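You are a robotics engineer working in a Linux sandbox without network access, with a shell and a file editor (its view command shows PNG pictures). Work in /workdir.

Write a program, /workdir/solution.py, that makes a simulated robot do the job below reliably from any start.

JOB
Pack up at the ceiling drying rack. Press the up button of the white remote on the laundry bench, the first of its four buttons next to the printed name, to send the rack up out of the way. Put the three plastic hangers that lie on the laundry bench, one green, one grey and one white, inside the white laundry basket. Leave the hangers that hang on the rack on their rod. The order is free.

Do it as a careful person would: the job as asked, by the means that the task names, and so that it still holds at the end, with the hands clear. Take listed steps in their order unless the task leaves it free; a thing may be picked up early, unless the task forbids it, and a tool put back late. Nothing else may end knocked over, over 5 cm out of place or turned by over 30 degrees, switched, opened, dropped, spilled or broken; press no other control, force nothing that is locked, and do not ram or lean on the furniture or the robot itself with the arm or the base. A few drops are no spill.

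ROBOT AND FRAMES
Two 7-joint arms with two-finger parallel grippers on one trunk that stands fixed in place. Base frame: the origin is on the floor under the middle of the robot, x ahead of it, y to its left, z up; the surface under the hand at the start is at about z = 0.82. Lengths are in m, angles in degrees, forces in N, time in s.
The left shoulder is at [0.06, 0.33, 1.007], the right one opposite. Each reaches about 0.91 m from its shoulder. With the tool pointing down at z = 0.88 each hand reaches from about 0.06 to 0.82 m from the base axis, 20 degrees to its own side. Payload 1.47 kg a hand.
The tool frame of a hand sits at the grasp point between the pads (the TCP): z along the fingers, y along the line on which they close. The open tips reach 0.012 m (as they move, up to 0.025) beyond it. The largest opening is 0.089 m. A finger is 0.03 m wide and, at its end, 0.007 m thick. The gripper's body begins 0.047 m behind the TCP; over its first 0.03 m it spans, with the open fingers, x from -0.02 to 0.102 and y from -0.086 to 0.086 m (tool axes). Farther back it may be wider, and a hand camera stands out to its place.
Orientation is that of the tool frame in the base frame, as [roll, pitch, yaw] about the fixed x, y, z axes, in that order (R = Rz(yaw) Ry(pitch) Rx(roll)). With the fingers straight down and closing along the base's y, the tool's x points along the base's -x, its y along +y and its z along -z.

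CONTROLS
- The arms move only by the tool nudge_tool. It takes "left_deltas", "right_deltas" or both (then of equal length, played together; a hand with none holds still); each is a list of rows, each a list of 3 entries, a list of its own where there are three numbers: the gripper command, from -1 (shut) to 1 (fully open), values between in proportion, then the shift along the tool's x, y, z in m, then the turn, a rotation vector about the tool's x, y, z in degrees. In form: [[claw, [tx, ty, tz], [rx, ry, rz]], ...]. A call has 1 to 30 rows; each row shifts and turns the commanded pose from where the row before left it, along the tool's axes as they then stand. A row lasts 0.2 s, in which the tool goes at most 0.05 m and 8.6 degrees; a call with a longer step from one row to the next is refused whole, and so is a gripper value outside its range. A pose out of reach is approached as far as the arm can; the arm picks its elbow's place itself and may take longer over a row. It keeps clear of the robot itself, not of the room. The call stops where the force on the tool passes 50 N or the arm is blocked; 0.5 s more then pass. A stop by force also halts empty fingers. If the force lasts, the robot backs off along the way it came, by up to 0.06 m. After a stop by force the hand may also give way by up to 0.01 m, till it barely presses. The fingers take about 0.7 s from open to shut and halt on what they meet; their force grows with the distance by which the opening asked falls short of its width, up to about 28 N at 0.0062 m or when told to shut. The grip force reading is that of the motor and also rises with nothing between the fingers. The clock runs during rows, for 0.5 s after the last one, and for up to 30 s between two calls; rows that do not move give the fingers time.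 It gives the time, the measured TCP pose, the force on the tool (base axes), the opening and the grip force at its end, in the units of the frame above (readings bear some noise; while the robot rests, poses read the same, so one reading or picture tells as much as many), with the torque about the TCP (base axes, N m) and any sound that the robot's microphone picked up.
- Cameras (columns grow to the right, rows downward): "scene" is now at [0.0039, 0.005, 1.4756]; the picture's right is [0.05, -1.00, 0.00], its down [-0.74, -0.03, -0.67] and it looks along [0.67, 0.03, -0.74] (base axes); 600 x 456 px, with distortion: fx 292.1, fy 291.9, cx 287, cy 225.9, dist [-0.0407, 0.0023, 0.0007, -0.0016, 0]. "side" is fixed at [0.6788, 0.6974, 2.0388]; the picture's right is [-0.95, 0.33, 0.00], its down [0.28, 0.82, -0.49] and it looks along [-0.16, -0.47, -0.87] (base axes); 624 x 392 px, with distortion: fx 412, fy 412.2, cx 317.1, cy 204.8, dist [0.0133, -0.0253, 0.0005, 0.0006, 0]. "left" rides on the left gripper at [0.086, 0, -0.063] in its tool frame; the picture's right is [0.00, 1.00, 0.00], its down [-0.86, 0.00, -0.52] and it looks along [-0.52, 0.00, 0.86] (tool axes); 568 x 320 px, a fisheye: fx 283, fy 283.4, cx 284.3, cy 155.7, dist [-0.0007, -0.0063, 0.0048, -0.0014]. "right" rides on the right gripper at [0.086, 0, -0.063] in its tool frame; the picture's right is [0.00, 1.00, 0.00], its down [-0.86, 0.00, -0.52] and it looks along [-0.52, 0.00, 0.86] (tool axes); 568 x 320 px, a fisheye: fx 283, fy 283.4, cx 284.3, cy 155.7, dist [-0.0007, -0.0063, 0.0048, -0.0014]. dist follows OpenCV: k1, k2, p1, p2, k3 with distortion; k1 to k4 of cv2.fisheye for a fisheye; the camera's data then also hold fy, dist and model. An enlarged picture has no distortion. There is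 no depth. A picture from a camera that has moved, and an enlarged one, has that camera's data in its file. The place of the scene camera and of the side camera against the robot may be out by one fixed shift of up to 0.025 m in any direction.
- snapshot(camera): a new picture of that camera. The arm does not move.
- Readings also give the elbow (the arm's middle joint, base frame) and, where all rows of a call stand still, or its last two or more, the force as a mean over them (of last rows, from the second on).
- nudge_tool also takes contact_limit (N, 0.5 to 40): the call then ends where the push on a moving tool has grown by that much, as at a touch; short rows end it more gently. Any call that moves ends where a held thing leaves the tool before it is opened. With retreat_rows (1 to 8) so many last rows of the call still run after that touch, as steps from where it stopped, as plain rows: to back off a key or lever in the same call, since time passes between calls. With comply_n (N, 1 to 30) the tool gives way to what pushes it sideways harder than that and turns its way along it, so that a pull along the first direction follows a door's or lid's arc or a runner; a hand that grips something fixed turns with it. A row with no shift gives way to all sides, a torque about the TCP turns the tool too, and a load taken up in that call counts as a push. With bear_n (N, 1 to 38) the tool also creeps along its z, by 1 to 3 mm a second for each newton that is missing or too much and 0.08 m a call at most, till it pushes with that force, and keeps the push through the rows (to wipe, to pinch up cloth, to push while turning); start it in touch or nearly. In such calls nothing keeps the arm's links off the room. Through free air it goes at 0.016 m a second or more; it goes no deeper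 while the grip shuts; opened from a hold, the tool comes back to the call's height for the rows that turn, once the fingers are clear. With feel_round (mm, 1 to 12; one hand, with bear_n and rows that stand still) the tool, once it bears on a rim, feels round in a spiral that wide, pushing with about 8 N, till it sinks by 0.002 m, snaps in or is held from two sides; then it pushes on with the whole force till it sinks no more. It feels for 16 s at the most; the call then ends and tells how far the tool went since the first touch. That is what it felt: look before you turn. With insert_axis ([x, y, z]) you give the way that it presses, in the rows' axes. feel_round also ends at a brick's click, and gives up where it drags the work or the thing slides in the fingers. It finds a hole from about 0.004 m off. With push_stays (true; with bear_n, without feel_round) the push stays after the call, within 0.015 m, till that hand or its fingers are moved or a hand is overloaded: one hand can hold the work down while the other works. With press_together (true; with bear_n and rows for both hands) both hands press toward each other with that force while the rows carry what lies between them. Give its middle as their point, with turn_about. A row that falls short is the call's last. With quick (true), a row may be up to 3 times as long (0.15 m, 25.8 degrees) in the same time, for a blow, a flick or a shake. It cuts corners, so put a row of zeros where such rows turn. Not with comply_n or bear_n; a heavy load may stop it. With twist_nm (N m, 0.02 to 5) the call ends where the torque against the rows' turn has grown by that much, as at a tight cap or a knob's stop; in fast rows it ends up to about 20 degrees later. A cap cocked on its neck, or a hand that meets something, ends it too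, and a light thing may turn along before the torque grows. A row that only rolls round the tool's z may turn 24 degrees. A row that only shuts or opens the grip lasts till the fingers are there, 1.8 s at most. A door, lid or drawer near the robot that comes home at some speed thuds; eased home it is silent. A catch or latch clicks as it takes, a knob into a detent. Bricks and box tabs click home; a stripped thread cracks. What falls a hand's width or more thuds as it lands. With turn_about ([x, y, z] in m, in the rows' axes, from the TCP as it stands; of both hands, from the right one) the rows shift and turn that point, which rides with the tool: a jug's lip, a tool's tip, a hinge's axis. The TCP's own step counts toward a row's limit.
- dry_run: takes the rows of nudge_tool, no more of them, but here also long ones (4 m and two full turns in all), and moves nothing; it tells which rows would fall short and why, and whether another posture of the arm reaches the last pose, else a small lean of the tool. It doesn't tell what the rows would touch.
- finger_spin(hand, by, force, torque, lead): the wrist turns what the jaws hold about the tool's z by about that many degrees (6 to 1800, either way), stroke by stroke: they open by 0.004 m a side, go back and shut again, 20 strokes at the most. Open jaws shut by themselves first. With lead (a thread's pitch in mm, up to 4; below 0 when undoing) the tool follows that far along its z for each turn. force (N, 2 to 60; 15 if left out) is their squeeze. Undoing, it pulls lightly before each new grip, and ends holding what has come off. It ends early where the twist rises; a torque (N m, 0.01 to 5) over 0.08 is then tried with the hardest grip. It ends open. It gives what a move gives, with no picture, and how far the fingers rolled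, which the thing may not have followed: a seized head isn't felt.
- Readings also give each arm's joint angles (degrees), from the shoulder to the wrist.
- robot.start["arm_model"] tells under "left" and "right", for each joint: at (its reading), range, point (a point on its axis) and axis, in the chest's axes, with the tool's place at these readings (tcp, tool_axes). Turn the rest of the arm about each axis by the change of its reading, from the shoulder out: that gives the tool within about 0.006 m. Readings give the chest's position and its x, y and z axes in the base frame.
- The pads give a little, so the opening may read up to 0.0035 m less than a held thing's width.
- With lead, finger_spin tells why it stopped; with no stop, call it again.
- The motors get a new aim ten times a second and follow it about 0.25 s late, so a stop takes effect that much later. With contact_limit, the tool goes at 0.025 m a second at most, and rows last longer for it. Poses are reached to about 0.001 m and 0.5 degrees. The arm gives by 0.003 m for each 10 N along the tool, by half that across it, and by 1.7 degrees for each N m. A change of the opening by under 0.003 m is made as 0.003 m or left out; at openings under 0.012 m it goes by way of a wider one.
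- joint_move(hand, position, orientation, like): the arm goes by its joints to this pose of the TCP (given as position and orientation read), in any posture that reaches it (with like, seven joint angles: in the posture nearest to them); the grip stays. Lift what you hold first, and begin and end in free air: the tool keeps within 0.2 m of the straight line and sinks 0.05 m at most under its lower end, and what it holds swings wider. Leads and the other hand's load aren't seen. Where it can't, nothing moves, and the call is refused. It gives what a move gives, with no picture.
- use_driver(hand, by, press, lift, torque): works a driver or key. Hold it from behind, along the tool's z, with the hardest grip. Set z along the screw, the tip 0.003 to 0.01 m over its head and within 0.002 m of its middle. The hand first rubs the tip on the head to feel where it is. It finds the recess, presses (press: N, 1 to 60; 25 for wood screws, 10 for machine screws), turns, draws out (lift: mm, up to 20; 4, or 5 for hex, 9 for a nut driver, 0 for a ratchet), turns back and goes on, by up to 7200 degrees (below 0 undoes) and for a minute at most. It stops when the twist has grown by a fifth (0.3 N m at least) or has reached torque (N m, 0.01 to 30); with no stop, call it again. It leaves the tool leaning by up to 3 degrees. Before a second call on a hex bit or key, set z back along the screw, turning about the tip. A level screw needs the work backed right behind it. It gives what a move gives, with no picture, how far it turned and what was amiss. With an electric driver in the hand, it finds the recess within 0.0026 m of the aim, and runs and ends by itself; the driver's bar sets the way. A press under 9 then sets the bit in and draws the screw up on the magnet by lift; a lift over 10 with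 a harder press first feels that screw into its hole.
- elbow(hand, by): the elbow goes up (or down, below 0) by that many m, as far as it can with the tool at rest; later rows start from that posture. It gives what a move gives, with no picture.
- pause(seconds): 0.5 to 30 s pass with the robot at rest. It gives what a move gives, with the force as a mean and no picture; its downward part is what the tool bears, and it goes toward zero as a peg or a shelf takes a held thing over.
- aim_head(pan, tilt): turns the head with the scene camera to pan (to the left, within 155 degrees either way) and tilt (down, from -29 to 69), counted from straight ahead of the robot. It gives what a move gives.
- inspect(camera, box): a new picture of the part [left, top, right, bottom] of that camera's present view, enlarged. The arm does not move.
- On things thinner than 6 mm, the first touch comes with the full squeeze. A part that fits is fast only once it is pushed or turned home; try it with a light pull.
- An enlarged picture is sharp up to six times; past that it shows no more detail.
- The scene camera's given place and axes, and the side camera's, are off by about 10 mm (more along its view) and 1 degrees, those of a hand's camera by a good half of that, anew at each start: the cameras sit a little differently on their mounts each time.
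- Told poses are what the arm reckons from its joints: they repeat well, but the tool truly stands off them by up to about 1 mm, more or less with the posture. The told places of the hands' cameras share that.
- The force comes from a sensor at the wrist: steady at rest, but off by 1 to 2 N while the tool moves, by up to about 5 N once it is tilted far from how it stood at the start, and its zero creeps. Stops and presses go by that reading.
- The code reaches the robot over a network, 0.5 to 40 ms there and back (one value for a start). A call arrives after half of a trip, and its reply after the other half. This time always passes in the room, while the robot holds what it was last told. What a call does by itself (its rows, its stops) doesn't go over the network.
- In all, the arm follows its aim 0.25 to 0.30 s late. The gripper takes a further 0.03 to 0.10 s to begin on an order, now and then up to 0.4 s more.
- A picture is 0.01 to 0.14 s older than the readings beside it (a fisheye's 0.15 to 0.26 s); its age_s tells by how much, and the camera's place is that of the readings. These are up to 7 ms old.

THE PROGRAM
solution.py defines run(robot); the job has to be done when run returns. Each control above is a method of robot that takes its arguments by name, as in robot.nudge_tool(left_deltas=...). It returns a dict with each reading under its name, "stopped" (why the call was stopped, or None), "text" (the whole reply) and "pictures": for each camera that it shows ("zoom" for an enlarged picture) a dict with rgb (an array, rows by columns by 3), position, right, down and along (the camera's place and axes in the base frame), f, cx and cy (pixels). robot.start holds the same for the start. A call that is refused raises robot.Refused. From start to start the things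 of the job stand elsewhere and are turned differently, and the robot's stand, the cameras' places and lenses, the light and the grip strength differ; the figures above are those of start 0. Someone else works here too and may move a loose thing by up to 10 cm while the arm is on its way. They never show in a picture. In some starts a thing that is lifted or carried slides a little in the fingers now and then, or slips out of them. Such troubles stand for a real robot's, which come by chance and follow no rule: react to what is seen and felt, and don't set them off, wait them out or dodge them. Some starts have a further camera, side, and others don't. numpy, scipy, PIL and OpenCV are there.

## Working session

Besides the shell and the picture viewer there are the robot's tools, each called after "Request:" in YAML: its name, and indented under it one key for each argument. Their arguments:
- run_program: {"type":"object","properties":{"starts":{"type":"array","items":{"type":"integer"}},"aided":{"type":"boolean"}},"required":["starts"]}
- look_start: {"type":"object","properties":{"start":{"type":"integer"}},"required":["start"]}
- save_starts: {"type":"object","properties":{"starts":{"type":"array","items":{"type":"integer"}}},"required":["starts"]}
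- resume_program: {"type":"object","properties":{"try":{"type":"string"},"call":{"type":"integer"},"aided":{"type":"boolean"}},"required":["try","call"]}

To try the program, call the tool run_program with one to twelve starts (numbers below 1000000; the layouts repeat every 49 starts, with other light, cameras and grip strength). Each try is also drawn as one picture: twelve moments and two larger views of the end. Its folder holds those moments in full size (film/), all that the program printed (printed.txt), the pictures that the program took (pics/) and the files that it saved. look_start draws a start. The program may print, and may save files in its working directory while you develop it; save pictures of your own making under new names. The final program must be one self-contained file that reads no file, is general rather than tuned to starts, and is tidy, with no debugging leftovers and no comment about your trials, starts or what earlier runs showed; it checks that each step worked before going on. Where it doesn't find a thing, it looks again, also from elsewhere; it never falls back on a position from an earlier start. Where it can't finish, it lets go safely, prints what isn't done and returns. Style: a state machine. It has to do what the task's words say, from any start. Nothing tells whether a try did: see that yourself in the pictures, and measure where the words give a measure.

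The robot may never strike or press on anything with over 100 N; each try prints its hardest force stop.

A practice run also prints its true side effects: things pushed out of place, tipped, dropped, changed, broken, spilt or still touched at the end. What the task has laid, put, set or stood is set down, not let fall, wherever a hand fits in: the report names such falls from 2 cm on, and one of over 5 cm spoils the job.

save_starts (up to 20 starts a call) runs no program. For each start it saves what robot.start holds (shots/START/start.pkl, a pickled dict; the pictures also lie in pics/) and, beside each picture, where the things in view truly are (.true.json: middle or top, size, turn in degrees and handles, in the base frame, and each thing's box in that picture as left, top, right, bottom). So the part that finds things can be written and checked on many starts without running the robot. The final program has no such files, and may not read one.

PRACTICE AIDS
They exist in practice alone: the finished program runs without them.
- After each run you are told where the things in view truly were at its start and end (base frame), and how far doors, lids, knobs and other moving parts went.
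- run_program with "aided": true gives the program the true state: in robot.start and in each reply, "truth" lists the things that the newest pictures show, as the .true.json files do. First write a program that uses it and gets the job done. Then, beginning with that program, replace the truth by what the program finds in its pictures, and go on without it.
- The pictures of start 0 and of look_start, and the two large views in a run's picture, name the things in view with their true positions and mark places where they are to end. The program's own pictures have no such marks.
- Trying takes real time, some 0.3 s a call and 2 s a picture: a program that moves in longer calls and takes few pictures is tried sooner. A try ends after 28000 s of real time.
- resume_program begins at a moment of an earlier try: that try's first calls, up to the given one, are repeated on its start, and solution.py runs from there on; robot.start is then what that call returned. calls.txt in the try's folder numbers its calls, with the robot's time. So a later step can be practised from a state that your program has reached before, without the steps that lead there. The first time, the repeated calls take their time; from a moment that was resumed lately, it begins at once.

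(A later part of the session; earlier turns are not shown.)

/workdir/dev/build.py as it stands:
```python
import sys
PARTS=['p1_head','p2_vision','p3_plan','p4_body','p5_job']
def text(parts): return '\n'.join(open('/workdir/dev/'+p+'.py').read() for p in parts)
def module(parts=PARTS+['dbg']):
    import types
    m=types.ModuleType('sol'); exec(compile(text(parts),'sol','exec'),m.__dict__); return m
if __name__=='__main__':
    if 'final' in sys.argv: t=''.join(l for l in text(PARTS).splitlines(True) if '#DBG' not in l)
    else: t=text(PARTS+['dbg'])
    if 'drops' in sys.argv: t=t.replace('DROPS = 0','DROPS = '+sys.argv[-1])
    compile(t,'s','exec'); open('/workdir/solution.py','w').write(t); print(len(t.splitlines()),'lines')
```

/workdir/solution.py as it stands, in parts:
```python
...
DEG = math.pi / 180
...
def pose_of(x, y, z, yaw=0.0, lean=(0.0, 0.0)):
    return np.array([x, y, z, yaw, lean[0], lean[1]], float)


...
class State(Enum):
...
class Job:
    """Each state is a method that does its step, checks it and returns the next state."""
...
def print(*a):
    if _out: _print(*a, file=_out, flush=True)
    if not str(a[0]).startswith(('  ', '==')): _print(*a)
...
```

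Request:
run_program:
  starts: [107,111,156,118,58,69]

```text
start 107: the program ran to its end; ended at 209 s after 118 calls; force stops 0; side effects: none; picture: runs/022_start107/film.png
truly, at the start (base frame, m): plastic hanger middle [0.472, -0.353, 0.823], turned -84.0 degrees; laundry basket middle [0.565, 0.011, 0.955], turned -157.0 degrees; plastic hanger middle [0.703, -0.326, 0.823], turned -84.0 degrees; plastic hanger middle [0.41, 0.506, 0.823], turned -84.0 degrees
truly, at the end (base frame, m): rack up button middle [0.628, 0.406, 0.836], slid to -0.0 (shut 0.0, open 0.002); plastic hanger middle [0.577, -0.002, 0.834], turned -161.0 degrees; laundry basket middle [0.565, 0.011, 0.955], turned -157.0 degrees; plastic hanger middle [0.579, -0.002, 0.84], turned -160.0 degrees; plastic hanger middle [0.556, 0.02, 0.827], turned 23.0 degrees; rack light button middle [0.554, 0.398, 0.836], slid to -0.0 (shut 0.0, open 0.002); rack down button middle [0.579, 0.401, 0.836], slid to -0.0 (shut 0.0, open 0.002); rack stop button middle [0.603, 0.404, 0.836], slid to -0.0 (shut 0.0, open 0.002); drying rack remote middle [0.595, 0.395, 0.827], turned -84.0 degrees; clothes peg middle [0.73, -0.494, 0.825], turned -9.0 degrees; peg jaw middle [0.736, -0.488, 0.825], turned to -0.0 degrees (shut 0.0, open 16.0)
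truly, parts that move: peg jaw turns from 0 (shut) to 16 (open) degrees: -0 at the start, -0 to -0 on the way, -0 at the end; rack up button slides from 0 (shut) to 2 (open) mm: -0 at the start, -0 to 1.5 on the way, -0 at the end; rack stop button slides from 0 (shut) to 2 (open) mm: -0 at the start, -0 to -0 on the way, -0 at the end; rack down button slides from 0 (shut) to 2 (open) mm: -0 at the start, -0 to -0 on the way, -0 at the end; rack light button slides from 0 (shut) to 2 (open) mm: -0 at the start, -0 to -0 on the way, -0 at the end; fan swing button slides from 0 (shut) to 2 (open) mm: -0 at the start, -0 to -0 on the way, -0 at the end; fan speed button slides from 0 (shut) to 2 (open) mm: -0 at the start, -0 to -0 on the way, -0 at the end; fan remote power button slides from 0 (shut) to 2 (open) mm: -0 at the start, -0 to -0 on the way, -0 at the end
The rack is up and the hangers lie in the basket.

start 111: the program ran to its end; ended at 209 s after 118 calls; force stops 0; side effects: none; picture: runs/022_start111/film.png
truly, at the start (base frame, m): rack up button middle [0.682, 0.299, 0.836], slid to -0.0 (shut 0.0, open 0.002); plastic hanger middle [0.384, -0.416, 0.823], turned -95.0 degrees; laundry basket middle [0.513, 0.0, 0.955], turned -2.0 degrees; plastic hanger middle [0.614, -0.426, 0.823], turned -95.0 degrees; plastic hanger middle [0.486, 0.438, 0.823], turned -95.0 degrees
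truly, at the end (base frame, m): rack up button middle [0.681, 0.299, 0.836], slid to -0.0 (shut 0.0, open 0.002); plastic hanger middle [0.521, -0.031, 0.84], turned 174.0 degrees; laundry basket middle [0.513, 0.0, 0.955], turned -2.0 degrees; plastic hanger middle [0.517, -0.017, 0.834], turned -179.0 degrees; plastic hanger middle [0.519, 0.014, 0.827], turned -7.0 degrees; rack light button middle [0.606, 0.306, 0.836], slid to -0.0 (shut 0.0, open 0.002); peg jaw middle [0.618, -0.599, 0.825], turned to -0.0 degrees (shut 0.0, open 16.0); clothes peg middle [0.611, -0.604, 0.825], turned -20.0 degrees; rack down button middle [0.631, 0.304, 0.836], slid to -0.0 (shut 0.0, open 0.002); rack stop button middle [0.656, 0.301, 0.836], slid to -0.0 (shut 0.0, open 0.002); drying rack remote middle [0.646, 0.294, 0.827], turned -95.0 degrees; clothes peg middle [0.698, -0.564, 0.825], turned -75.0 degrees; peg jaw middle [0.706, -0.567, 0.825], turned to -0.0 degrees (shut 0.0, open 16.0)
truly, parts that move: rack up button slides from 0 (shut) to 2 (open) mm: -0 at the start, -0 to 1.5 on the way, -0 at the end; rack light button slides from 0 (shut) to 2 (open) mm: -0 at the start, -0 to -0 on the way, -0 at the end; rack down button slides from 0 (shut) to 2 (open) mm: -0 at the start, -0 to -0 on the way, -0 at the end; rack stop button slides from 0 (shut) to 2 (open) mm: -0 at the start, -0 to -0 on the way, -0 at the end; peg jaw turns from 0 (shut) to 16 (open) degrees: -0 at the start, -0 to -0 on the way, -0 at the end; peg jaw turns from 0 (shut) to 16 (open) degrees: -0 at the start, -0 to -0 on the way, -0 at the end; fan swing button slides from 0 (shut) to 2 (open) mm: -0 at the start, -0 to -0 on the way, -0 at the end; fan speed button slides from 0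 (shut) to 2 (open) mm: -0 at the start, -0 to -0 on the way, -0 at the end
The rack is up and the hangers lie in the basket.

start 156: the program ran to its end; ended at 207 s after 118 calls; force stops 0; side effects: none; picture: runs/022_start156/film.png
truly, at the start (base frame, m): rack up button middle [0.629, 0.406, 0.836], slid to -0.0 (shut 0.0, open 0.002); plastic hanger middle [0.472, -0.353, 0.823], turned -84.0 degrees; laundry basket middle [0.565, 0.011, 0.955], turned -157.0 degrees; plastic hanger middle [0.703, -0.326, 0.823], turned -84.0 degrees; plastic hanger middle [0.41, 0.506, 0.823], turned -84.0 degrees
truly, at the end (base frame, m): rack up button middle [0.627, 0.406, 0.836], slid to -0.0 (shut 0.0, open 0.002); plastic hanger middle [0.571, 0.0, 0.834], turned -157.0 degrees; laundry basket middle [0.565, 0.011, 0.955], turned -157.0 degrees; plastic hanger middle [0.565, -0.002, 0.84], turned -158.0 degrees; plastic hanger middle [0.552, 0.023, 0.827], turned 24.0 degrees; rack light button middle [0.552, 0.398, 0.836], slid to -0.0 (shut 0.0, open 0.002); rack down button middle [0.577, 0.401, 0.836], slid to -0.0 (shut 0.0, open 0.002); rack stop button middle [0.602, 0.403, 0.836], slid to -0.0 (shut 0.0, open 0.002); drying rack remote middle [0.594, 0.395, 0.827], turned -84.0 degrees; clothes peg middle [0.73, -0.494, 0.825], turned -9.0 degrees; peg jaw middle [0.736, -0.488, 0.825], turned to -0.0 degrees (shut 0.0, open 16.0)
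truly, parts that move: rack up button slides from 0 (shut) to 2 (open) mm: -0 at the start, -0 to 1.5 on the way, -0 at the end; rack light button slides from 0 (shut) to 2 (open) mm: -0 at the start, -0 to -0 on the way, -0 at the end; rack down button slides from 0 (shut) to 2 (open) mm: -0 at the start, -0 to -0 on the way, -0 at the end; rack stop button slides from 0 (shut) to 2 (open) mm: -0 at the start, -0 to -0 on the way, -0 at the end; peg jaw turns from 0 (shut) to 16 (open) degrees: -0 at the start, -0 to -0 on the way, -0 at the end; fan swing button slides from 0 (shut) to 2 (open) mm: -0 at the start, -0 to -0 on the way, -0 at the end; fan speed button slides from 0 (shut) to 2 (open) mm: -0 at the start, -0 to -0 on the way, -0 at the end; fan remote power button slides from 0 (shut) to 2 (open) mm: -0 at the start, -0 to -0 on the way, -0 at the end
The rack is up and the hangers lie in the basket.

start 118: the program ran to its end; ended at 211 s after 118 calls; force stops 0; side effects: none; picture: runs/022_start118/film.png
truly, at the start (base frame, m): plastic hanger middle [0.509, -0.427, 0.823], turned -92.0 degrees; laundry basket middle [0.557, -0.021, 0.958], turned 28.0 degrees; plastic hanger middle [0.766, -0.455, 0.823], turned -90.0 degrees; plastic hanger middle [0.447, 0.505, 0.823], turned -85.0 degrees
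truly, at the end (base frame, m): rack up button middle [0.664, 0.401, 0.836], slid to -0.0 (shut 0.0, open 0.002); plastic hanger middle [0.567, -0.042, 0.833], turned -156.0 degrees; laundry basket middle [0.559, -0.022, 0.955], turned 28.0 degrees; plastic hanger middle [0.558, 0.0, 0.84], turned 28.0 degrees; plastic hanger middle [0.554, -0.005, 0.827], turned 30.0 degrees; rack light button middle [0.589, 0.395, 0.836], slid to -0.0 (shut 0.0, open 0.002); rack down button middle [0.614, 0.397, 0.836], slid to -0.0 (shut 0.0, open 0.002); rack stop button middle [0.639, 0.399, 0.836], slid to -0.0 (shut 0.0, open 0.002); drying rack remote middle [0.631, 0.39, 0.827], turned -85.0 degrees
truly, parts that move: rack light button slides from 0 (shut) to 2 (open) mm: -0 at the start, -0 to -0 on the way, -0 at the end; rack up button slides from 0 (shut) to 2 (open) mm: -0 at the start, -0 to 1.5 on the way, -0 at the end; rack stop button slides from 0 (shut) to 2 (open) mm: -0 at the start, -0 to -0 on the way, -0 at the end; rack down button slides from 0 (shut) to 2 (open) mm: -0 at the start, -0 to -0 on the way, -0 at the end; fan swing button slides from 0 (shut) to 2 (open) mm: -0 at the start, -0 to -0 on the way, -0 at the end; fan speed button slides from 0 (shut) to 2 (open) mm: -0 at the start, -0 to -0 on the way, -0 at the end; fan remote power button slides from 0 (shut) to 2 (open) mm: -0 at the start, -0 to -0 on the way, -0 at the end; peg jaw turns from 0 (shut) to 16 (open) degrees: -0 at the start, -0 to -0 on the way, -0 at the end
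The rack is up and the hangers lie in the basket.

start 58: the program ran to its end; ended at 210 s after 118 calls; force stops 0; side effects: none; picture: runs/022_start58/film.png
truly, at the start (base frame, m): plastic hanger middle [0.472, -0.353, 0.823], turned -84.0 degrees; laundry basket middle [0.565, 0.011, 0.955], turned -157.0 degrees; plastic hanger middle [0.703, -0.326, 0.823], turned -84.0 degrees; plastic hanger middle [0.41, 0.506, 0.823], turned -84.0 degrees
truly, at the end (base frame, m): rack up button middle [0.628, 0.406, 0.836], slid to -0.0 (shut 0.0, open 0.002); plastic hanger middle [0.56, -0.01, 0.834], turned -158.0 degrees; laundry basket middle [0.565, 0.011, 0.955], turned -157.0 degrees; plastic hanger middle [0.569, -0.006, 0.84], turned -158.0 degrees; plastic hanger middle [0.559, 0.021, 0.827], turned 24.0 degrees; rack light button middle [0.553, 0.398, 0.836], slid to -0.0 (shut 0.0, open 0.002); rack down button middle [0.578, 0.401, 0.836], slid to -0.0 (shut 0.0, open 0.002); rack stop button middle [0.603, 0.404, 0.836], slid to -0.0 (shut 0.0, open 0.002); drying rack remote middle [0.595, 0.395, 0.827], turned -84.0 degrees; clothes peg middle [0.73, -0.494, 0.825], turned -9.0 degrees; peg jaw middle [0.736, -0.488, 0.825], turned to -0.0 degrees (shut 0.0, open 16.0)
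truly, parts that move: peg jaw turns from 0 (shut) to 16 (open) degrees: -0 at the start, -0 to -0 on the way, -0 at the end; rack up button slides from 0 (shut) to 2 (open) mm: -0 at the start, -0 to 1.5 on the way, -0 at the end; rack stop button slides from 0 (shut) to 2 (open) mm: -0 at the start, -0 to -0 on the way, -0 at the end; rack down button slides from 0 (shut) to 2 (open) mm: -0 at the start, -0 to -0 on the way, -0 at the end; rack light button slides from 0 (shut) to 2 (open) mm: -0 at the start, -0 to -0 on the way, -0 at the end; fan swing button slides from 0 (shut) to 2 (open) mm: -0 at the start, -0 to -0 on the way, -0 at the end; fan speed button slides from 0 (shut) to 2 (open) mm: -0 at the start, -0 to -0 on the way, -0 at the end; fan remote power button slides from 0 (shut) to 2 (open) mm: -0 at the start, -0 to -0 on the way, -0 at the end
The rack is up and the hangers lie in the basket.

start 69: the program ran to its end; ended at 208 s after 118 calls; force stops 0; side effects: none; picture: runs/022_start69/film.png
truly, at the start (base frame, m): plastic hanger middle [0.509, -0.427, 0.823], turned -92.0 degrees; laundry basket middle [0.557, -0.021, 0.958], turned 28.0 degrees; plastic hanger middle [0.766, -0.456, 0.823], turned -89.0 degrees; plastic hanger middle [0.447, 0.505, 0.823], turned -85.0 degrees
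truly, at the end (base frame, m): rack up button middle [0.662, 0.401, 0.836], slid to -0.0 (shut 0.0, open 0.002); plastic hanger middle [0.565, -0.036, 0.833], turned -152.0 degrees; laundry basket middle [0.562, -0.022, 0.955], turned 28.0 degrees; plastic hanger middle [0.554, -0.013, 0.84], turned 27.0 degrees; plastic hanger middle [0.551, -0.01, 0.827], turned 30.0 degrees; rack light button middle [0.587, 0.395, 0.836], slid to -0.0 (shut 0.0, open 0.002); rack down button middle [0.612, 0.397, 0.836], slid to -0.0 (shut 0.0, open 0.002); rack stop button middle [0.637, 0.399, 0.836], slid to -0.0 (shut 0.0, open 0.002); drying rack remote middle [0.629, 0.39, 0.827], turned -85.0 degrees
truly, parts that move: rack up button slides from 0 (shut) to 2 (open) mm: -0 at the start, -0 to 1.5 on the way, -0 at the end; rack stop button slides from 0 (shut) to 2 (open) mm: -0 at the start, -0 to -0 on the way, -0 at the end; rack down button slides from 0 (shut) to 2 (open) mm: -0 at the start, -0 to -0 on the way, -0 at the end; rack light button slides from 0 (shut) to 2 (open) mm: -0 at the start, -0 to -0 on the way, -0 at the end; fan swing button slides from 0 (shut) to 2 (open) mm: -0 at the start, -0 to -0 on the way, -0 at the end; fan speed button slides from 0 (shut) to 2 (open) mm: -0 at the start, -0 to -0 on the way, -0 at the end; fan remote power button slides from 0 (shut) to 2 (open) mm: -0 at the start, -0 to -0 on the way, -0 at the end; peg jaw turns from 0 (shut) to 16 (open) degrees: -0 at the start, -0 to -0 on the way, -0 at the end
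The rack is up and the hangers lie in the basket.
```

```bash
cd /workdir/dev; cat > x7.py <<'E'

_fr, _fh, _lift = Job.find_remote, Job.find_hanger, Job.lift
def _rng(self):
    if not hasattr(self, 'rng'): self.rng = np.random.default_rng(int(self.body.robot.start['pictures']['scene']['rgb'].sum()) % 100000); self.n = 0
    return self.rng
def _shift(self, what, lo=0.06):
    r = _rng(self); a = r.uniform(0, 6.283); d = r.uniform(lo, 0.10)
    s = pose_of(d * math.cos(a), d * math.sin(a), 0, r.uniform(-25, 25) * DEG); print('   TEST SHIFT', what, s[:4]); return s
def fr(self):
    st = _fr(self)
    if self.visits[State.FIND_REMOTE] == 1 and self.remote is not None: self.remote = self.remote + _shift(self, 'remote')
    return st
def fh(self):
    st = _fh(self)
    if st == State.AIM_AT_HANGER and getattr(self, 'done', -1) != self.packed:
        self.done = self.packed; self.hanger = self.hanger + _shift(self, 'hanger')
    return st
def lift(self):
    st = _lift(self)
    if self.visits[State.LIFT] == 2: self.basket = self.basket + _shift(self, 'basket') * [1, 1, 1, 0.5, 1, 1]
    return st
Job.find_remote, Job.find_hanger, Job.lift = fr, fh, lift
E
python build.py; cat x7.py >> ../solution.py
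```

```text
1273 lines
```

Request:
run_program:
  starts: [0,1,2,3,4,5]
  aided: true

```text
start 0: the program ran to its end; ended at 222 s after 130 calls; force stops 0; side effects: none; picture: runs/023_start0/film.png
truly, at the start (base frame, m): plastic hanger middle [0.492, -0.424, 0.823], turned -86.0 degrees; laundry basket middle [0.56, 0.016, 0.955], turned -174.0 degrees; plastic hanger middle [0.721, -0.398, 0.823], turned -86.0 degrees; plastic hanger middle [0.461, 0.436, 0.823], turned -86.0 degrees
truly, at the end (base frame, m): rack up button middle [0.675, 0.329, 0.836], slid to -0.0 (shut 0.0, open 0.002); plastic hanger middle [0.56, -0.008, 0.834], turned -176.0 degrees; laundry basket middle [0.56, 0.013, 0.955], turned -174.0 degrees; plastic hanger middle [0.568, -0.013, 0.84], turned -178.0 degrees; plastic hanger middle [0.571, 0.027, 0.827], turned 5.0 degrees; rack light button middle [0.6, 0.324, 0.836], slid to -0.0 (shut 0.0, open 0.002); rack down button middle [0.625, 0.325, 0.836], slid to -0.0 (shut 0.0, open 0.002); rack stop button middle [0.65, 0.327, 0.836], slid to -0.0 (shut 0.0, open 0.002); drying rack remote middle [0.641, 0.318, 0.827], turned -86.0 degrees
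truly, parts that move: rack up button slides from 0 (shut) to 2 (open) mm: -0 at the start, -0 to 1.5 on the way, -0 at the end; rack stop button slides from 0 (shut) to 2 (open) mm: -0 at the start, -0 to -0 on the way, -0 at the end; rack down button slides from 0 (shut) to 2 (open) mm: -0 at the start, -0 to -0 on the way, -0 at the end; rack light button slides from 0 (shut) to 2 (open) mm: -0 at the start, -0 to -0 on the way, -0 at the end; fan swing button slides from 0 (shut) to 2 (open) mm: -0 at the start, -0 to -0 on the way, -0 at the end; fan speed button slides from 0 (shut) to 2 (open) mm: -0 at the start, -0 to -0 on the way, -0 at the end; fan remote power button slides from 0 (shut) to 2 (open) mm: -0 at the start, -0 to -0 on the way, -0 at the end; peg jaw turns from 0 (shut) to 16 (open) degrees: -0 at the start, -0 to -0 on the way, -0 at the end
The rack is up and the hangers lie in the basket.

start 1: the program ran to its end; ended at 222 s after 129 calls; force stops 0; side effects: none; picture: runs/023_start1/film.png
truly, at the start (base frame, m): rack up button middle [0.76, 0.334, 0.836], slid to -0.0 (shut 0.0, open 0.002); plastic hanger middle [0.503, -0.397, 0.823], turned -92.0 degrees; laundry basket middle [0.619, 0.029, 0.955], turned 179.0 degrees; plastic hanger middle [0.733, -0.393, 0.823], turned -92.0 degrees; plastic hanger middle [0.557, 0.462, 0.823], turned -92.0 degrees
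truly, at the end (base frame, m): rack up button middle [0.76, 0.335, 0.836], slid to -0.0 (shut 0.0, open 0.002); plastic hanger middle [0.625, 0.014, 0.834], turned 178.0 degrees; laundry basket middle [0.619, 0.029, 0.955], turned 179.0 degrees; plastic hanger middle [0.617, 0.007, 0.84], turned 175.0 degrees; plastic hanger middle [0.618, 0.046, 0.827], turned 1.0 degrees; rack light button middle [0.685, 0.337, 0.836], slid to -0.0 (shut 0.0, open 0.002); rack down button middle [0.71, 0.336, 0.836], slid to -0.0 (shut 0.0, open 0.002)
truly, parts that move: rack up button slides from 0 (shut) to 2 (open) mm: -0 at the start, -0 to 1.5 on the way, -0 at the end; rack light button slides from 0 (shut) to 2 (open) mm: -0 at the start, -0 to -0 on the way, -0 at the end; rack down button slides from 0 (shut) to 2 (open) mm: -0 at the start, -0 to -0 on the way, -0 at the end; rack stop button slides from 0 (shut) to 2 (open) mm: -0 at the start, -0 to -0 on the way, -0 at the end; fan swing button slides from 0 (shut) to 2 (open) mm: -0 at the start, -0 to -0 on the way, -0 at the end; fan speed button slides from 0 (shut) to 2 (open) mm: -0 at the start, -0 to -0 on the way, -0 at the end; fan remote power button slides from 0 (shut) to 2 (open) mm: -0 at the start, -0 to -0 on the way, -0 at the end; peg jaw turns from 0 (shut) to 16 (open) degrees: -0 at the start, -0 to -0 on the way, -0 at the end
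The rack is up and the hangers lie in the basket.

start 2: the program ran to its end; ended at 219 s after 129 calls; force stops 0; side effects: none; picture: runs/023_start2/film.png
truly, at the start (base frame, m): rack up button middle [0.698, 0.318, 0.836], slid to -0.0 (shut 0.0, open 0.002); plastic hanger middle [0.428, -0.409, 0.823], turned -93.0 degrees; laundry basket middle [0.555, 0.015, 0.955], turned 176.0 degrees; plastic hanger middle [0.658, -0.409, 0.823], turned -93.0 degrees; plastic hanger middle [0.497, 0.449, 0.823], turned -93.0 degrees
truly, at the end (base frame, m): rack up button middle [0.698, 0.317, 0.836], slid to -0.0 (shut 0.0, open 0.002); plastic hanger middle [0.556, -0.017, 0.834], turned 174.0 degrees; laundry basket middle [0.555, 0.015, 0.955], turned 176.0 degrees; plastic hanger middle [0.559, -0.002, 0.84], turned 175.0 degrees; plastic hanger middle [0.565, 0.025, 0.827], turned -2.0 degrees; rack light button middle [0.623, 0.321, 0.836], slid to -0.0 (shut 0.0, open 0.002); rack down button middle [0.648, 0.32, 0.836], slid to -0.0 (shut 0.0, open 0.002); peg jaw middle [0.668, -0.582, 0.825], turned to -0.0 degrees (shut 0.0, open 16.0); clothes peg middle [0.661, -0.588, 0.825], turned -18.0 degrees; rack stop button middle [0.673, 0.319, 0.836], slid to -0.0 (shut 0.0, open 0.002); drying rack remote middle [0.663, 0.311, 0.827], turned -93.0 degrees
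truly, parts that move: rack up button slides from 0 (shut) to 2 (open) mm: -0 at the start, -0 to 1.5 on the way, -0 at the end; rack light button slides from 0 (shut) to 2 (open) mm: -0 at the start, -0 to -0 on the way, -0 at the end; rack down button slides from 0 (shut) to 2 (open) mm: -0 at the start, -0 to -0 on the way, -0 at the end; rack stop button slides from 0 (shut) to 2 (open) mm: -0 at the start, -0 to -0 on the way, -0 at the end; peg jaw turns from 0 (shut) to 16 (open) degrees: -0 at the start, -0 to -0 on the way, -0 at the end; fan swing button slides from 0 (shut) to 2 (open) mm: -0 at the start, -0 to -0 on the way, -0 at the end; fan speed button slides from 0 (shut) to 2 (open) mm: -0 at the start, -0 to -0 on the way, -0 at the end; fan remote power button slides from 0 (shut) to 2 (open) mm: -0 at the start, -0 to -0 on the way, -0 at the end
The rack is up and the hangers lie in the basket.

start 3: the program ran to its end; ended at 227 s after 132 calls; force stops 0; side effects: none; picture: runs/023_start3/film.png
truly, at the start (base frame, m): plastic hanger middle [0.445, -0.41, 0.823], turned -89.0 degrees; laundry basket middle [0.664, 0.035, 0.955], turned -2.0 degrees; plastic hanger middle [0.675, -0.398, 0.823], turned -89.0 degrees; plastic hanger middle [0.467, 0.45, 0.823], turned -89.0 degrees
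truly, at the end (base frame, m): rack up button middle [0.674, 0.33, 0.836], slid to -0.0 (shut 0.0, open 0.002); plastic hanger middle [0.661, 0.019, 0.834], turned 177.0 degrees; laundry basket middle [0.664, 0.032, 0.955], turned -2.0 degrees; plastic hanger middle [0.661, 0.021, 0.84], turned 177.0 degrees; plastic hanger middle [0.667, 0.046, 0.827], turned -2.0 degrees; rack light button middle [0.599, 0.33, 0.836], slid to -0.0 (shut 0.0, open 0.002); rack down button middle [0.624, 0.33, 0.836], slid to -0.0 (shut 0.0, open 0.002); rack stop button middle [0.649, 0.33, 0.836], slid to -0.0 (shut 0.0, open 0.002); drying rack remote middle [0.64, 0.322, 0.827], turned -90.0 degrees; peg jaw middle [0.694, -0.57, 0.825], turned to -0.0 degrees (shut 0.0, open 16.0); clothes peg middle [0.688, -0.576, 0.825], turned -14.0 degrees
truly, parts that move: peg jaw turns from 0 (shut) to 16 (open) degrees: -0 at the start, -0 to -0 on the way, -0 at the end; rack up button slides from 0 (shut) to 2 (open) mm: -0 at the start, -0 to 1.5 on the way, -0 at the end; rack stop button slides from 0 (shut) to 2 (open) mm: -0 at the start, -0 to -0 on the way, -0 at the end; rack down button slides from 0 (shut) to 2 (open) mm: -0 at the start, -0 to -0 on the way, -0 at the end; rack light button slides from 0 (shut) to 2 (open) mm: -0 at the start, -0 to -0 on the way, -0 at the end; fan swing button slides from 0 (shut) to 2 (open) mm: -0 at the start, -0 to -0 on the way, -0 at the end; fan speed button slides from 0 (shut) to 2 (open) mm: -0 at the start, -0 to -0 on the way, -0 at the end; fan remote power button slides from 0 (shut) to 2 (open) mm: -0 at the start, -0 to -0 on the way, -0 at the end
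The rack is up and the hangers lie in the basket.

start 4: the program ran to its end; ended at 217 s after 129 calls; force stops 0; side effects: none; picture: runs/023_start4/film.png
truly, at the start (base frame, m): plastic hanger middle [0.519, -0.399, 0.823], turned -85.0 degrees; laundry basket middle [0.673, 0.064, 0.955], turned 6.0 degrees; plastic hanger middle [0.748, -0.37, 0.823], turned -85.0 degrees; plastic hanger middle [0.478, 0.461, 0.823], turned -85.0 degrees
truly, at the end (base frame, m): rack up button middle [0.693, 0.356, 0.836], slid to -0.0 (shut 0.0, open 0.002); plastic hanger middle [0.675, 0.039, 0.834], turned -178.0 degrees; laundry basket middle [0.673, 0.064, 0.955], turned 6.0 degrees; plastic hanger middle [0.675, 0.038, 0.84], turned -178.0 degrees; plastic hanger middle [0.675, 0.074, 0.827], turned 5.0 degrees; rack light button middle [0.618, 0.35, 0.836], slid to -0.0 (shut 0.0, open 0.002); rack down button middle [0.643, 0.352, 0.836], slid to -0.0 (shut 0.0, open 0.002); rack stop button middle [0.668, 0.354, 0.836], slid to -0.0 (shut 0.0, open 0.002); drying rack remote middle [0.66, 0.345, 0.827], turned -85.0 degrees
truly, parts that move: rack up button slides from 0 (shut) to 2 (open) mm: -0 at the start, -0 to 1.5 on the way, -0 at the end; rack down button slides from 0 (shut) to 2 (open) mm: -0 at the start, -0 to -0 on the way, -0 at the end; rack light button slides from 0 (shut) to 2 (open) mm: -0 at the start, -0 to -0 on the way, -0 at the end; rack stop button slides from 0 (shut) to 2 (open) mm: -0 at the start, -0 to -0 on the way, -0 at the end; fan swing button slides from 0 (shut) to 2 (open) mm: -0 at the start, -0 to -0 on the way, -0 at the end; fan speed button slides from 0 (shut) to 2 (open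) mm: -0 at the start, -0 to -0 on the way, -0 at the end; fan remote power button slides from 0 (shut) to 2 (open) mm: -0 at the start, -0 to -0 on the way, -0 at the end; peg jaw turns from 0 (shut) to 16 (open) degrees: -0 at the start, -0 to -0 on the way, -0 at the end
The rack is up and the hangers lie in the basket.

start 5: the program ran to its end; ended at 215 s after 129 calls; force stops 0; side effects: none; picture: runs/023_start5/film.png
truly, at the start (base frame, m): rack up button middle [0.666, 0.398, 0.836], slid to -0.0 (shut 0.0, open 0.002); plastic hanger middle [0.505, -0.36, 0.823], turned -84.0 degrees; laundry basket middle [0.647, 0.09, 0.955], turned 9.0 degrees; plastic hanger middle [0.733, -0.327, 0.823], turned -84.0 degrees; plastic hanger middle [0.448, 0.499, 0.823], turned -84.0 degrees
truly, at the end (base frame, m): rack up button middle [0.665, 0.398, 0.836], slid to -0.0 (shut 0.0, open 0.002); plastic hanger middle [0.657, 0.072, 0.834], turned -172.0 degrees; laundry basket middle [0.647, 0.09, 0.955], turned 9.0 degrees; plastic hanger middle [0.658, 0.074, 0.84], turned -172.0 degrees; plastic hanger middle [0.649, 0.103, 0.827], turned 9.0 degrees; rack light button middle [0.59, 0.39, 0.836], slid to -0.0 (shut 0.0, open 0.002); rack down button middle [0.615, 0.393, 0.836], slid to -0.0 (shut 0.0, open 0.002); rack stop button middle [0.64, 0.395, 0.836], slid to -0.0 (shut 0.0, open 0.002); drying rack remote middle [0.632, 0.386, 0.827], turned -84.0 degrees
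truly, parts that move: rack up button slides from 0 (shut) to 2 (open) mm: -0 at the start, -0 to 1.5 on the way, -0 at the end; rack light button slides from 0 (shut) to 2 (open) mm: -0 at the start, -0 to -0 on the way, -0 at the end; rack down button slides from 0 (shut) to 2 (open) mm: -0 at the start, -0 to -0 on the way, -0 at the end; rack stop button slides from 0 (shut) to 2 (open) mm: -0 at the start, -0 to -0 on the way, -0 at the end; fan swing button slides from 0 (shut) to 2 (open) mm: -0 at the start, -0 to -0 on the way, -0 at the end; fan speed button slides from 0 (shut) to 2 (open) mm: -0 at the start, -0 to -0 on the way, -0 at the end; fan remote power button slides from 0 (shut) to 2 (open) mm: -0 at the start, -0 to -0 on the way, -0 at the end; peg jaw turns from 0 (shut) to 16 (open) degrees: -0 at the start, -0 to -0 on the way, -0 at the end
The rack is up and the hangers lie in the basket.
```

```bash
cd /workdir/runs; for d in 023_*; do echo $d; grep -h "basket\|scene \[\|move ended\|room\|LOST" $d/dbg.txt | cut -c1-170; done
```

```text
023_start0
   basket [0.56  0.016 1.09  0.111] 0.64 err [ 0.417 -0.342] 0.4
   scene [0.02051, 0.01978, -0.02367, -0.00062, 0.011, -0.00507] 0.73
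   [16] SHIFT laundry basket [0.56, 0.016, 0.955] [0.56, 0.013, 0.955] -174.0 -174.0
   basket MOVED [ 0.001 -0.003  0.    -0.012] score 0.75 stays 0.55 err [ 1.051 -0.558] -0.3
   room 0.022 [ 2.713 -2.265]
   room 0.016 [ 1.78  -1.881]
   TEST SHIFT basket [-0.072 -0.067  0.    -0.41 ]
   basket MOVED [0.072 0.067 0.    0.206] score 0.75 stays -0.00 err [ 1.069 -0.505] -0.3
   room 0.020 [0. 0.]
   room 0.015 [0. 0.]
   room 0.014 [-3.008 -0.899]
   room 0.015 [-2.155 -3.089]
The rack is up and the hangers lie in the basket.
023_start1
   basket [ 0.62   0.03   1.09  -0.024] 0.60 err [1.149 0.849] -0.4
   scene [-0.04269, 0.02543, -0.00208, 0.01492, 0.00854, 0.01974] 0.79
   room 0.015 [ 2.366 -0.132]
   room 0.014 [ 3.365 -2.442]
   TEST SHIFT basket [-0.071  0.012  0.    -0.178]
   basket MOVED [ 0.071 -0.012  0.     0.09 ] score 0.81 stays 0.03 err [1.261 0.824] -0.4
   room 0.015 [0.084 1.873]
   room 0.014 [-0.997 -0.348]
   room 0.014 [0. 0.]
   room 0.014 [-0.124 -0.975]
The rack is up and the hangers lie in the basket.
023_start2
   basket [ 0.554  0.013  1.09  -0.062] 0.54 err [-0.695 -1.734] 0.5
   scene [-0.01316, -0.03681, -0.01073, -0.00698, -0.01806, 0.01488] 0.74
   room 0.024 [0. 0.]
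   room 0.028 [ 0.2   -1.995]
   TEST SHIFT basket [ 0.033  0.059  0.    -0.406]
   basket MOVED [-0.033 -0.059  0.     0.203] score 0.76 stays -0.03 err [-0.624 -1.682] 0.5
   room 0.015 [-2.702 -0.25 ]
   room 0.015 [-0.197 -0.65 ]
   room 0.014 [-0.429 -1.031]
   room 0.015 [-2.268 -2.402]
The rack is up and the hangers lie in the basket.
023_start3
   basket [ 0.664  0.036  1.09  -0.04 ] 0.47 err [-0.124  0.708] -0.3
   scene [-0.01723, -0.01178, -0.02176, -0.0085, 0.00196, 0.02215] 0.77
   [16] SHIFT laundry basket [0.664, 0.035, 0.955] [0.664, 0.032, 0.955] -2.0 -2.0
   basket MOVED [-0.    -0.004  0.    -0.006] score 0.79 stays 0.60 err [-0.206  0.023] -0.6
   room 0.014 [-1.55   1.097]
   room 0.014 [0.502 1.409]
   TEST SHIFT basket [ 0.025 -0.056  0.    -0.265]
   basket MOVED [-0.025  0.056  0.     0.133] score 0.79 stays -0.04 err [-0.219  0.027] -0.6
   room 0.014 [0. 0.]
   room 0.014 [0. 0.]
   room 0.014 [0. 0.]
   room 0.013 [0. 0.]
The rack is up and the hangers lie in the basket.
023_start4
   basket [0.67  0.061 1.09  0.098] 0.53 err [-2.765 -2.836] -0.4
   scene [-0.02177, -0.00409, 0.00267, -0.01821, -0.00041, -0.00104] 0.73
   room 0.014 [0. 0.]
   room 0.014 [-3.012  1.481]
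   TEST SHIFT basket [ 0.002 -0.07   0.     0.198]
   basket MOVED [-0.002  0.07   0.    -0.099] score 0.74 stays 0.04 err [-2.678 -3.063] -0.4
   room 0.014 [-2.823 -0.062]
   room 0.014 [0. 0.]
   room 0.014 [-0.779 -0.254]
   room 0.013 [0. 0.]
The rack is up and the hangers lie in the basket.
023_start5
   basket [0.647 0.087 1.09  0.152] 0.64 err [ 0.192 -3.387] -0.3
   scene [-0.02444, 0.0231, -0.00478, -0.00031, 0.01147, 0.00558] 0.78
   room 0.015 [0. 0.]
   room 0.014 [ 0.838 -1.303]
   TEST SHIFT basket [0.045 0.086 0.    0.404]
   basket MOVED [-0.045 -0.086  0.    -0.201] score 0.79 stays -0.01 err [ 0.096 -3.359] -0.2
   room 0.014 [-0.383  0.928]
   room 0.014 [-3.422 -0.469]
   room 0.014 [-1.78   2.044]
   room 0.014 [-2.613 -0.479]
The rack is up and the hangers lie in the basket.
```

```bash
cd /workdir/dev; grep -h "TEST SHIFT remote" ../runs/023_start{0,3}/dbg.txt; python build.py final; cd ..; awk 'length>120{print FNR": "length}' solution.py; grep -c "DBG\|TEST\|T\.wrap" solution.py; tail -3 solution.py; md5sum solution.py
```

```text
   TEST SHIFT remote [ 0.016 -0.061  0.    -0.125]
   TEST SHIFT remote [ 0.029 -0.057  0.    -0.335]
1177 lines
0

def run(robot):
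    Job(robot).run()
31cd443d03bbb8f0de01174a84e0d7fd  solution.py
```

Request:
look_start:
  start: 21

```text
start 21: the simulator could not run this start; take another
```

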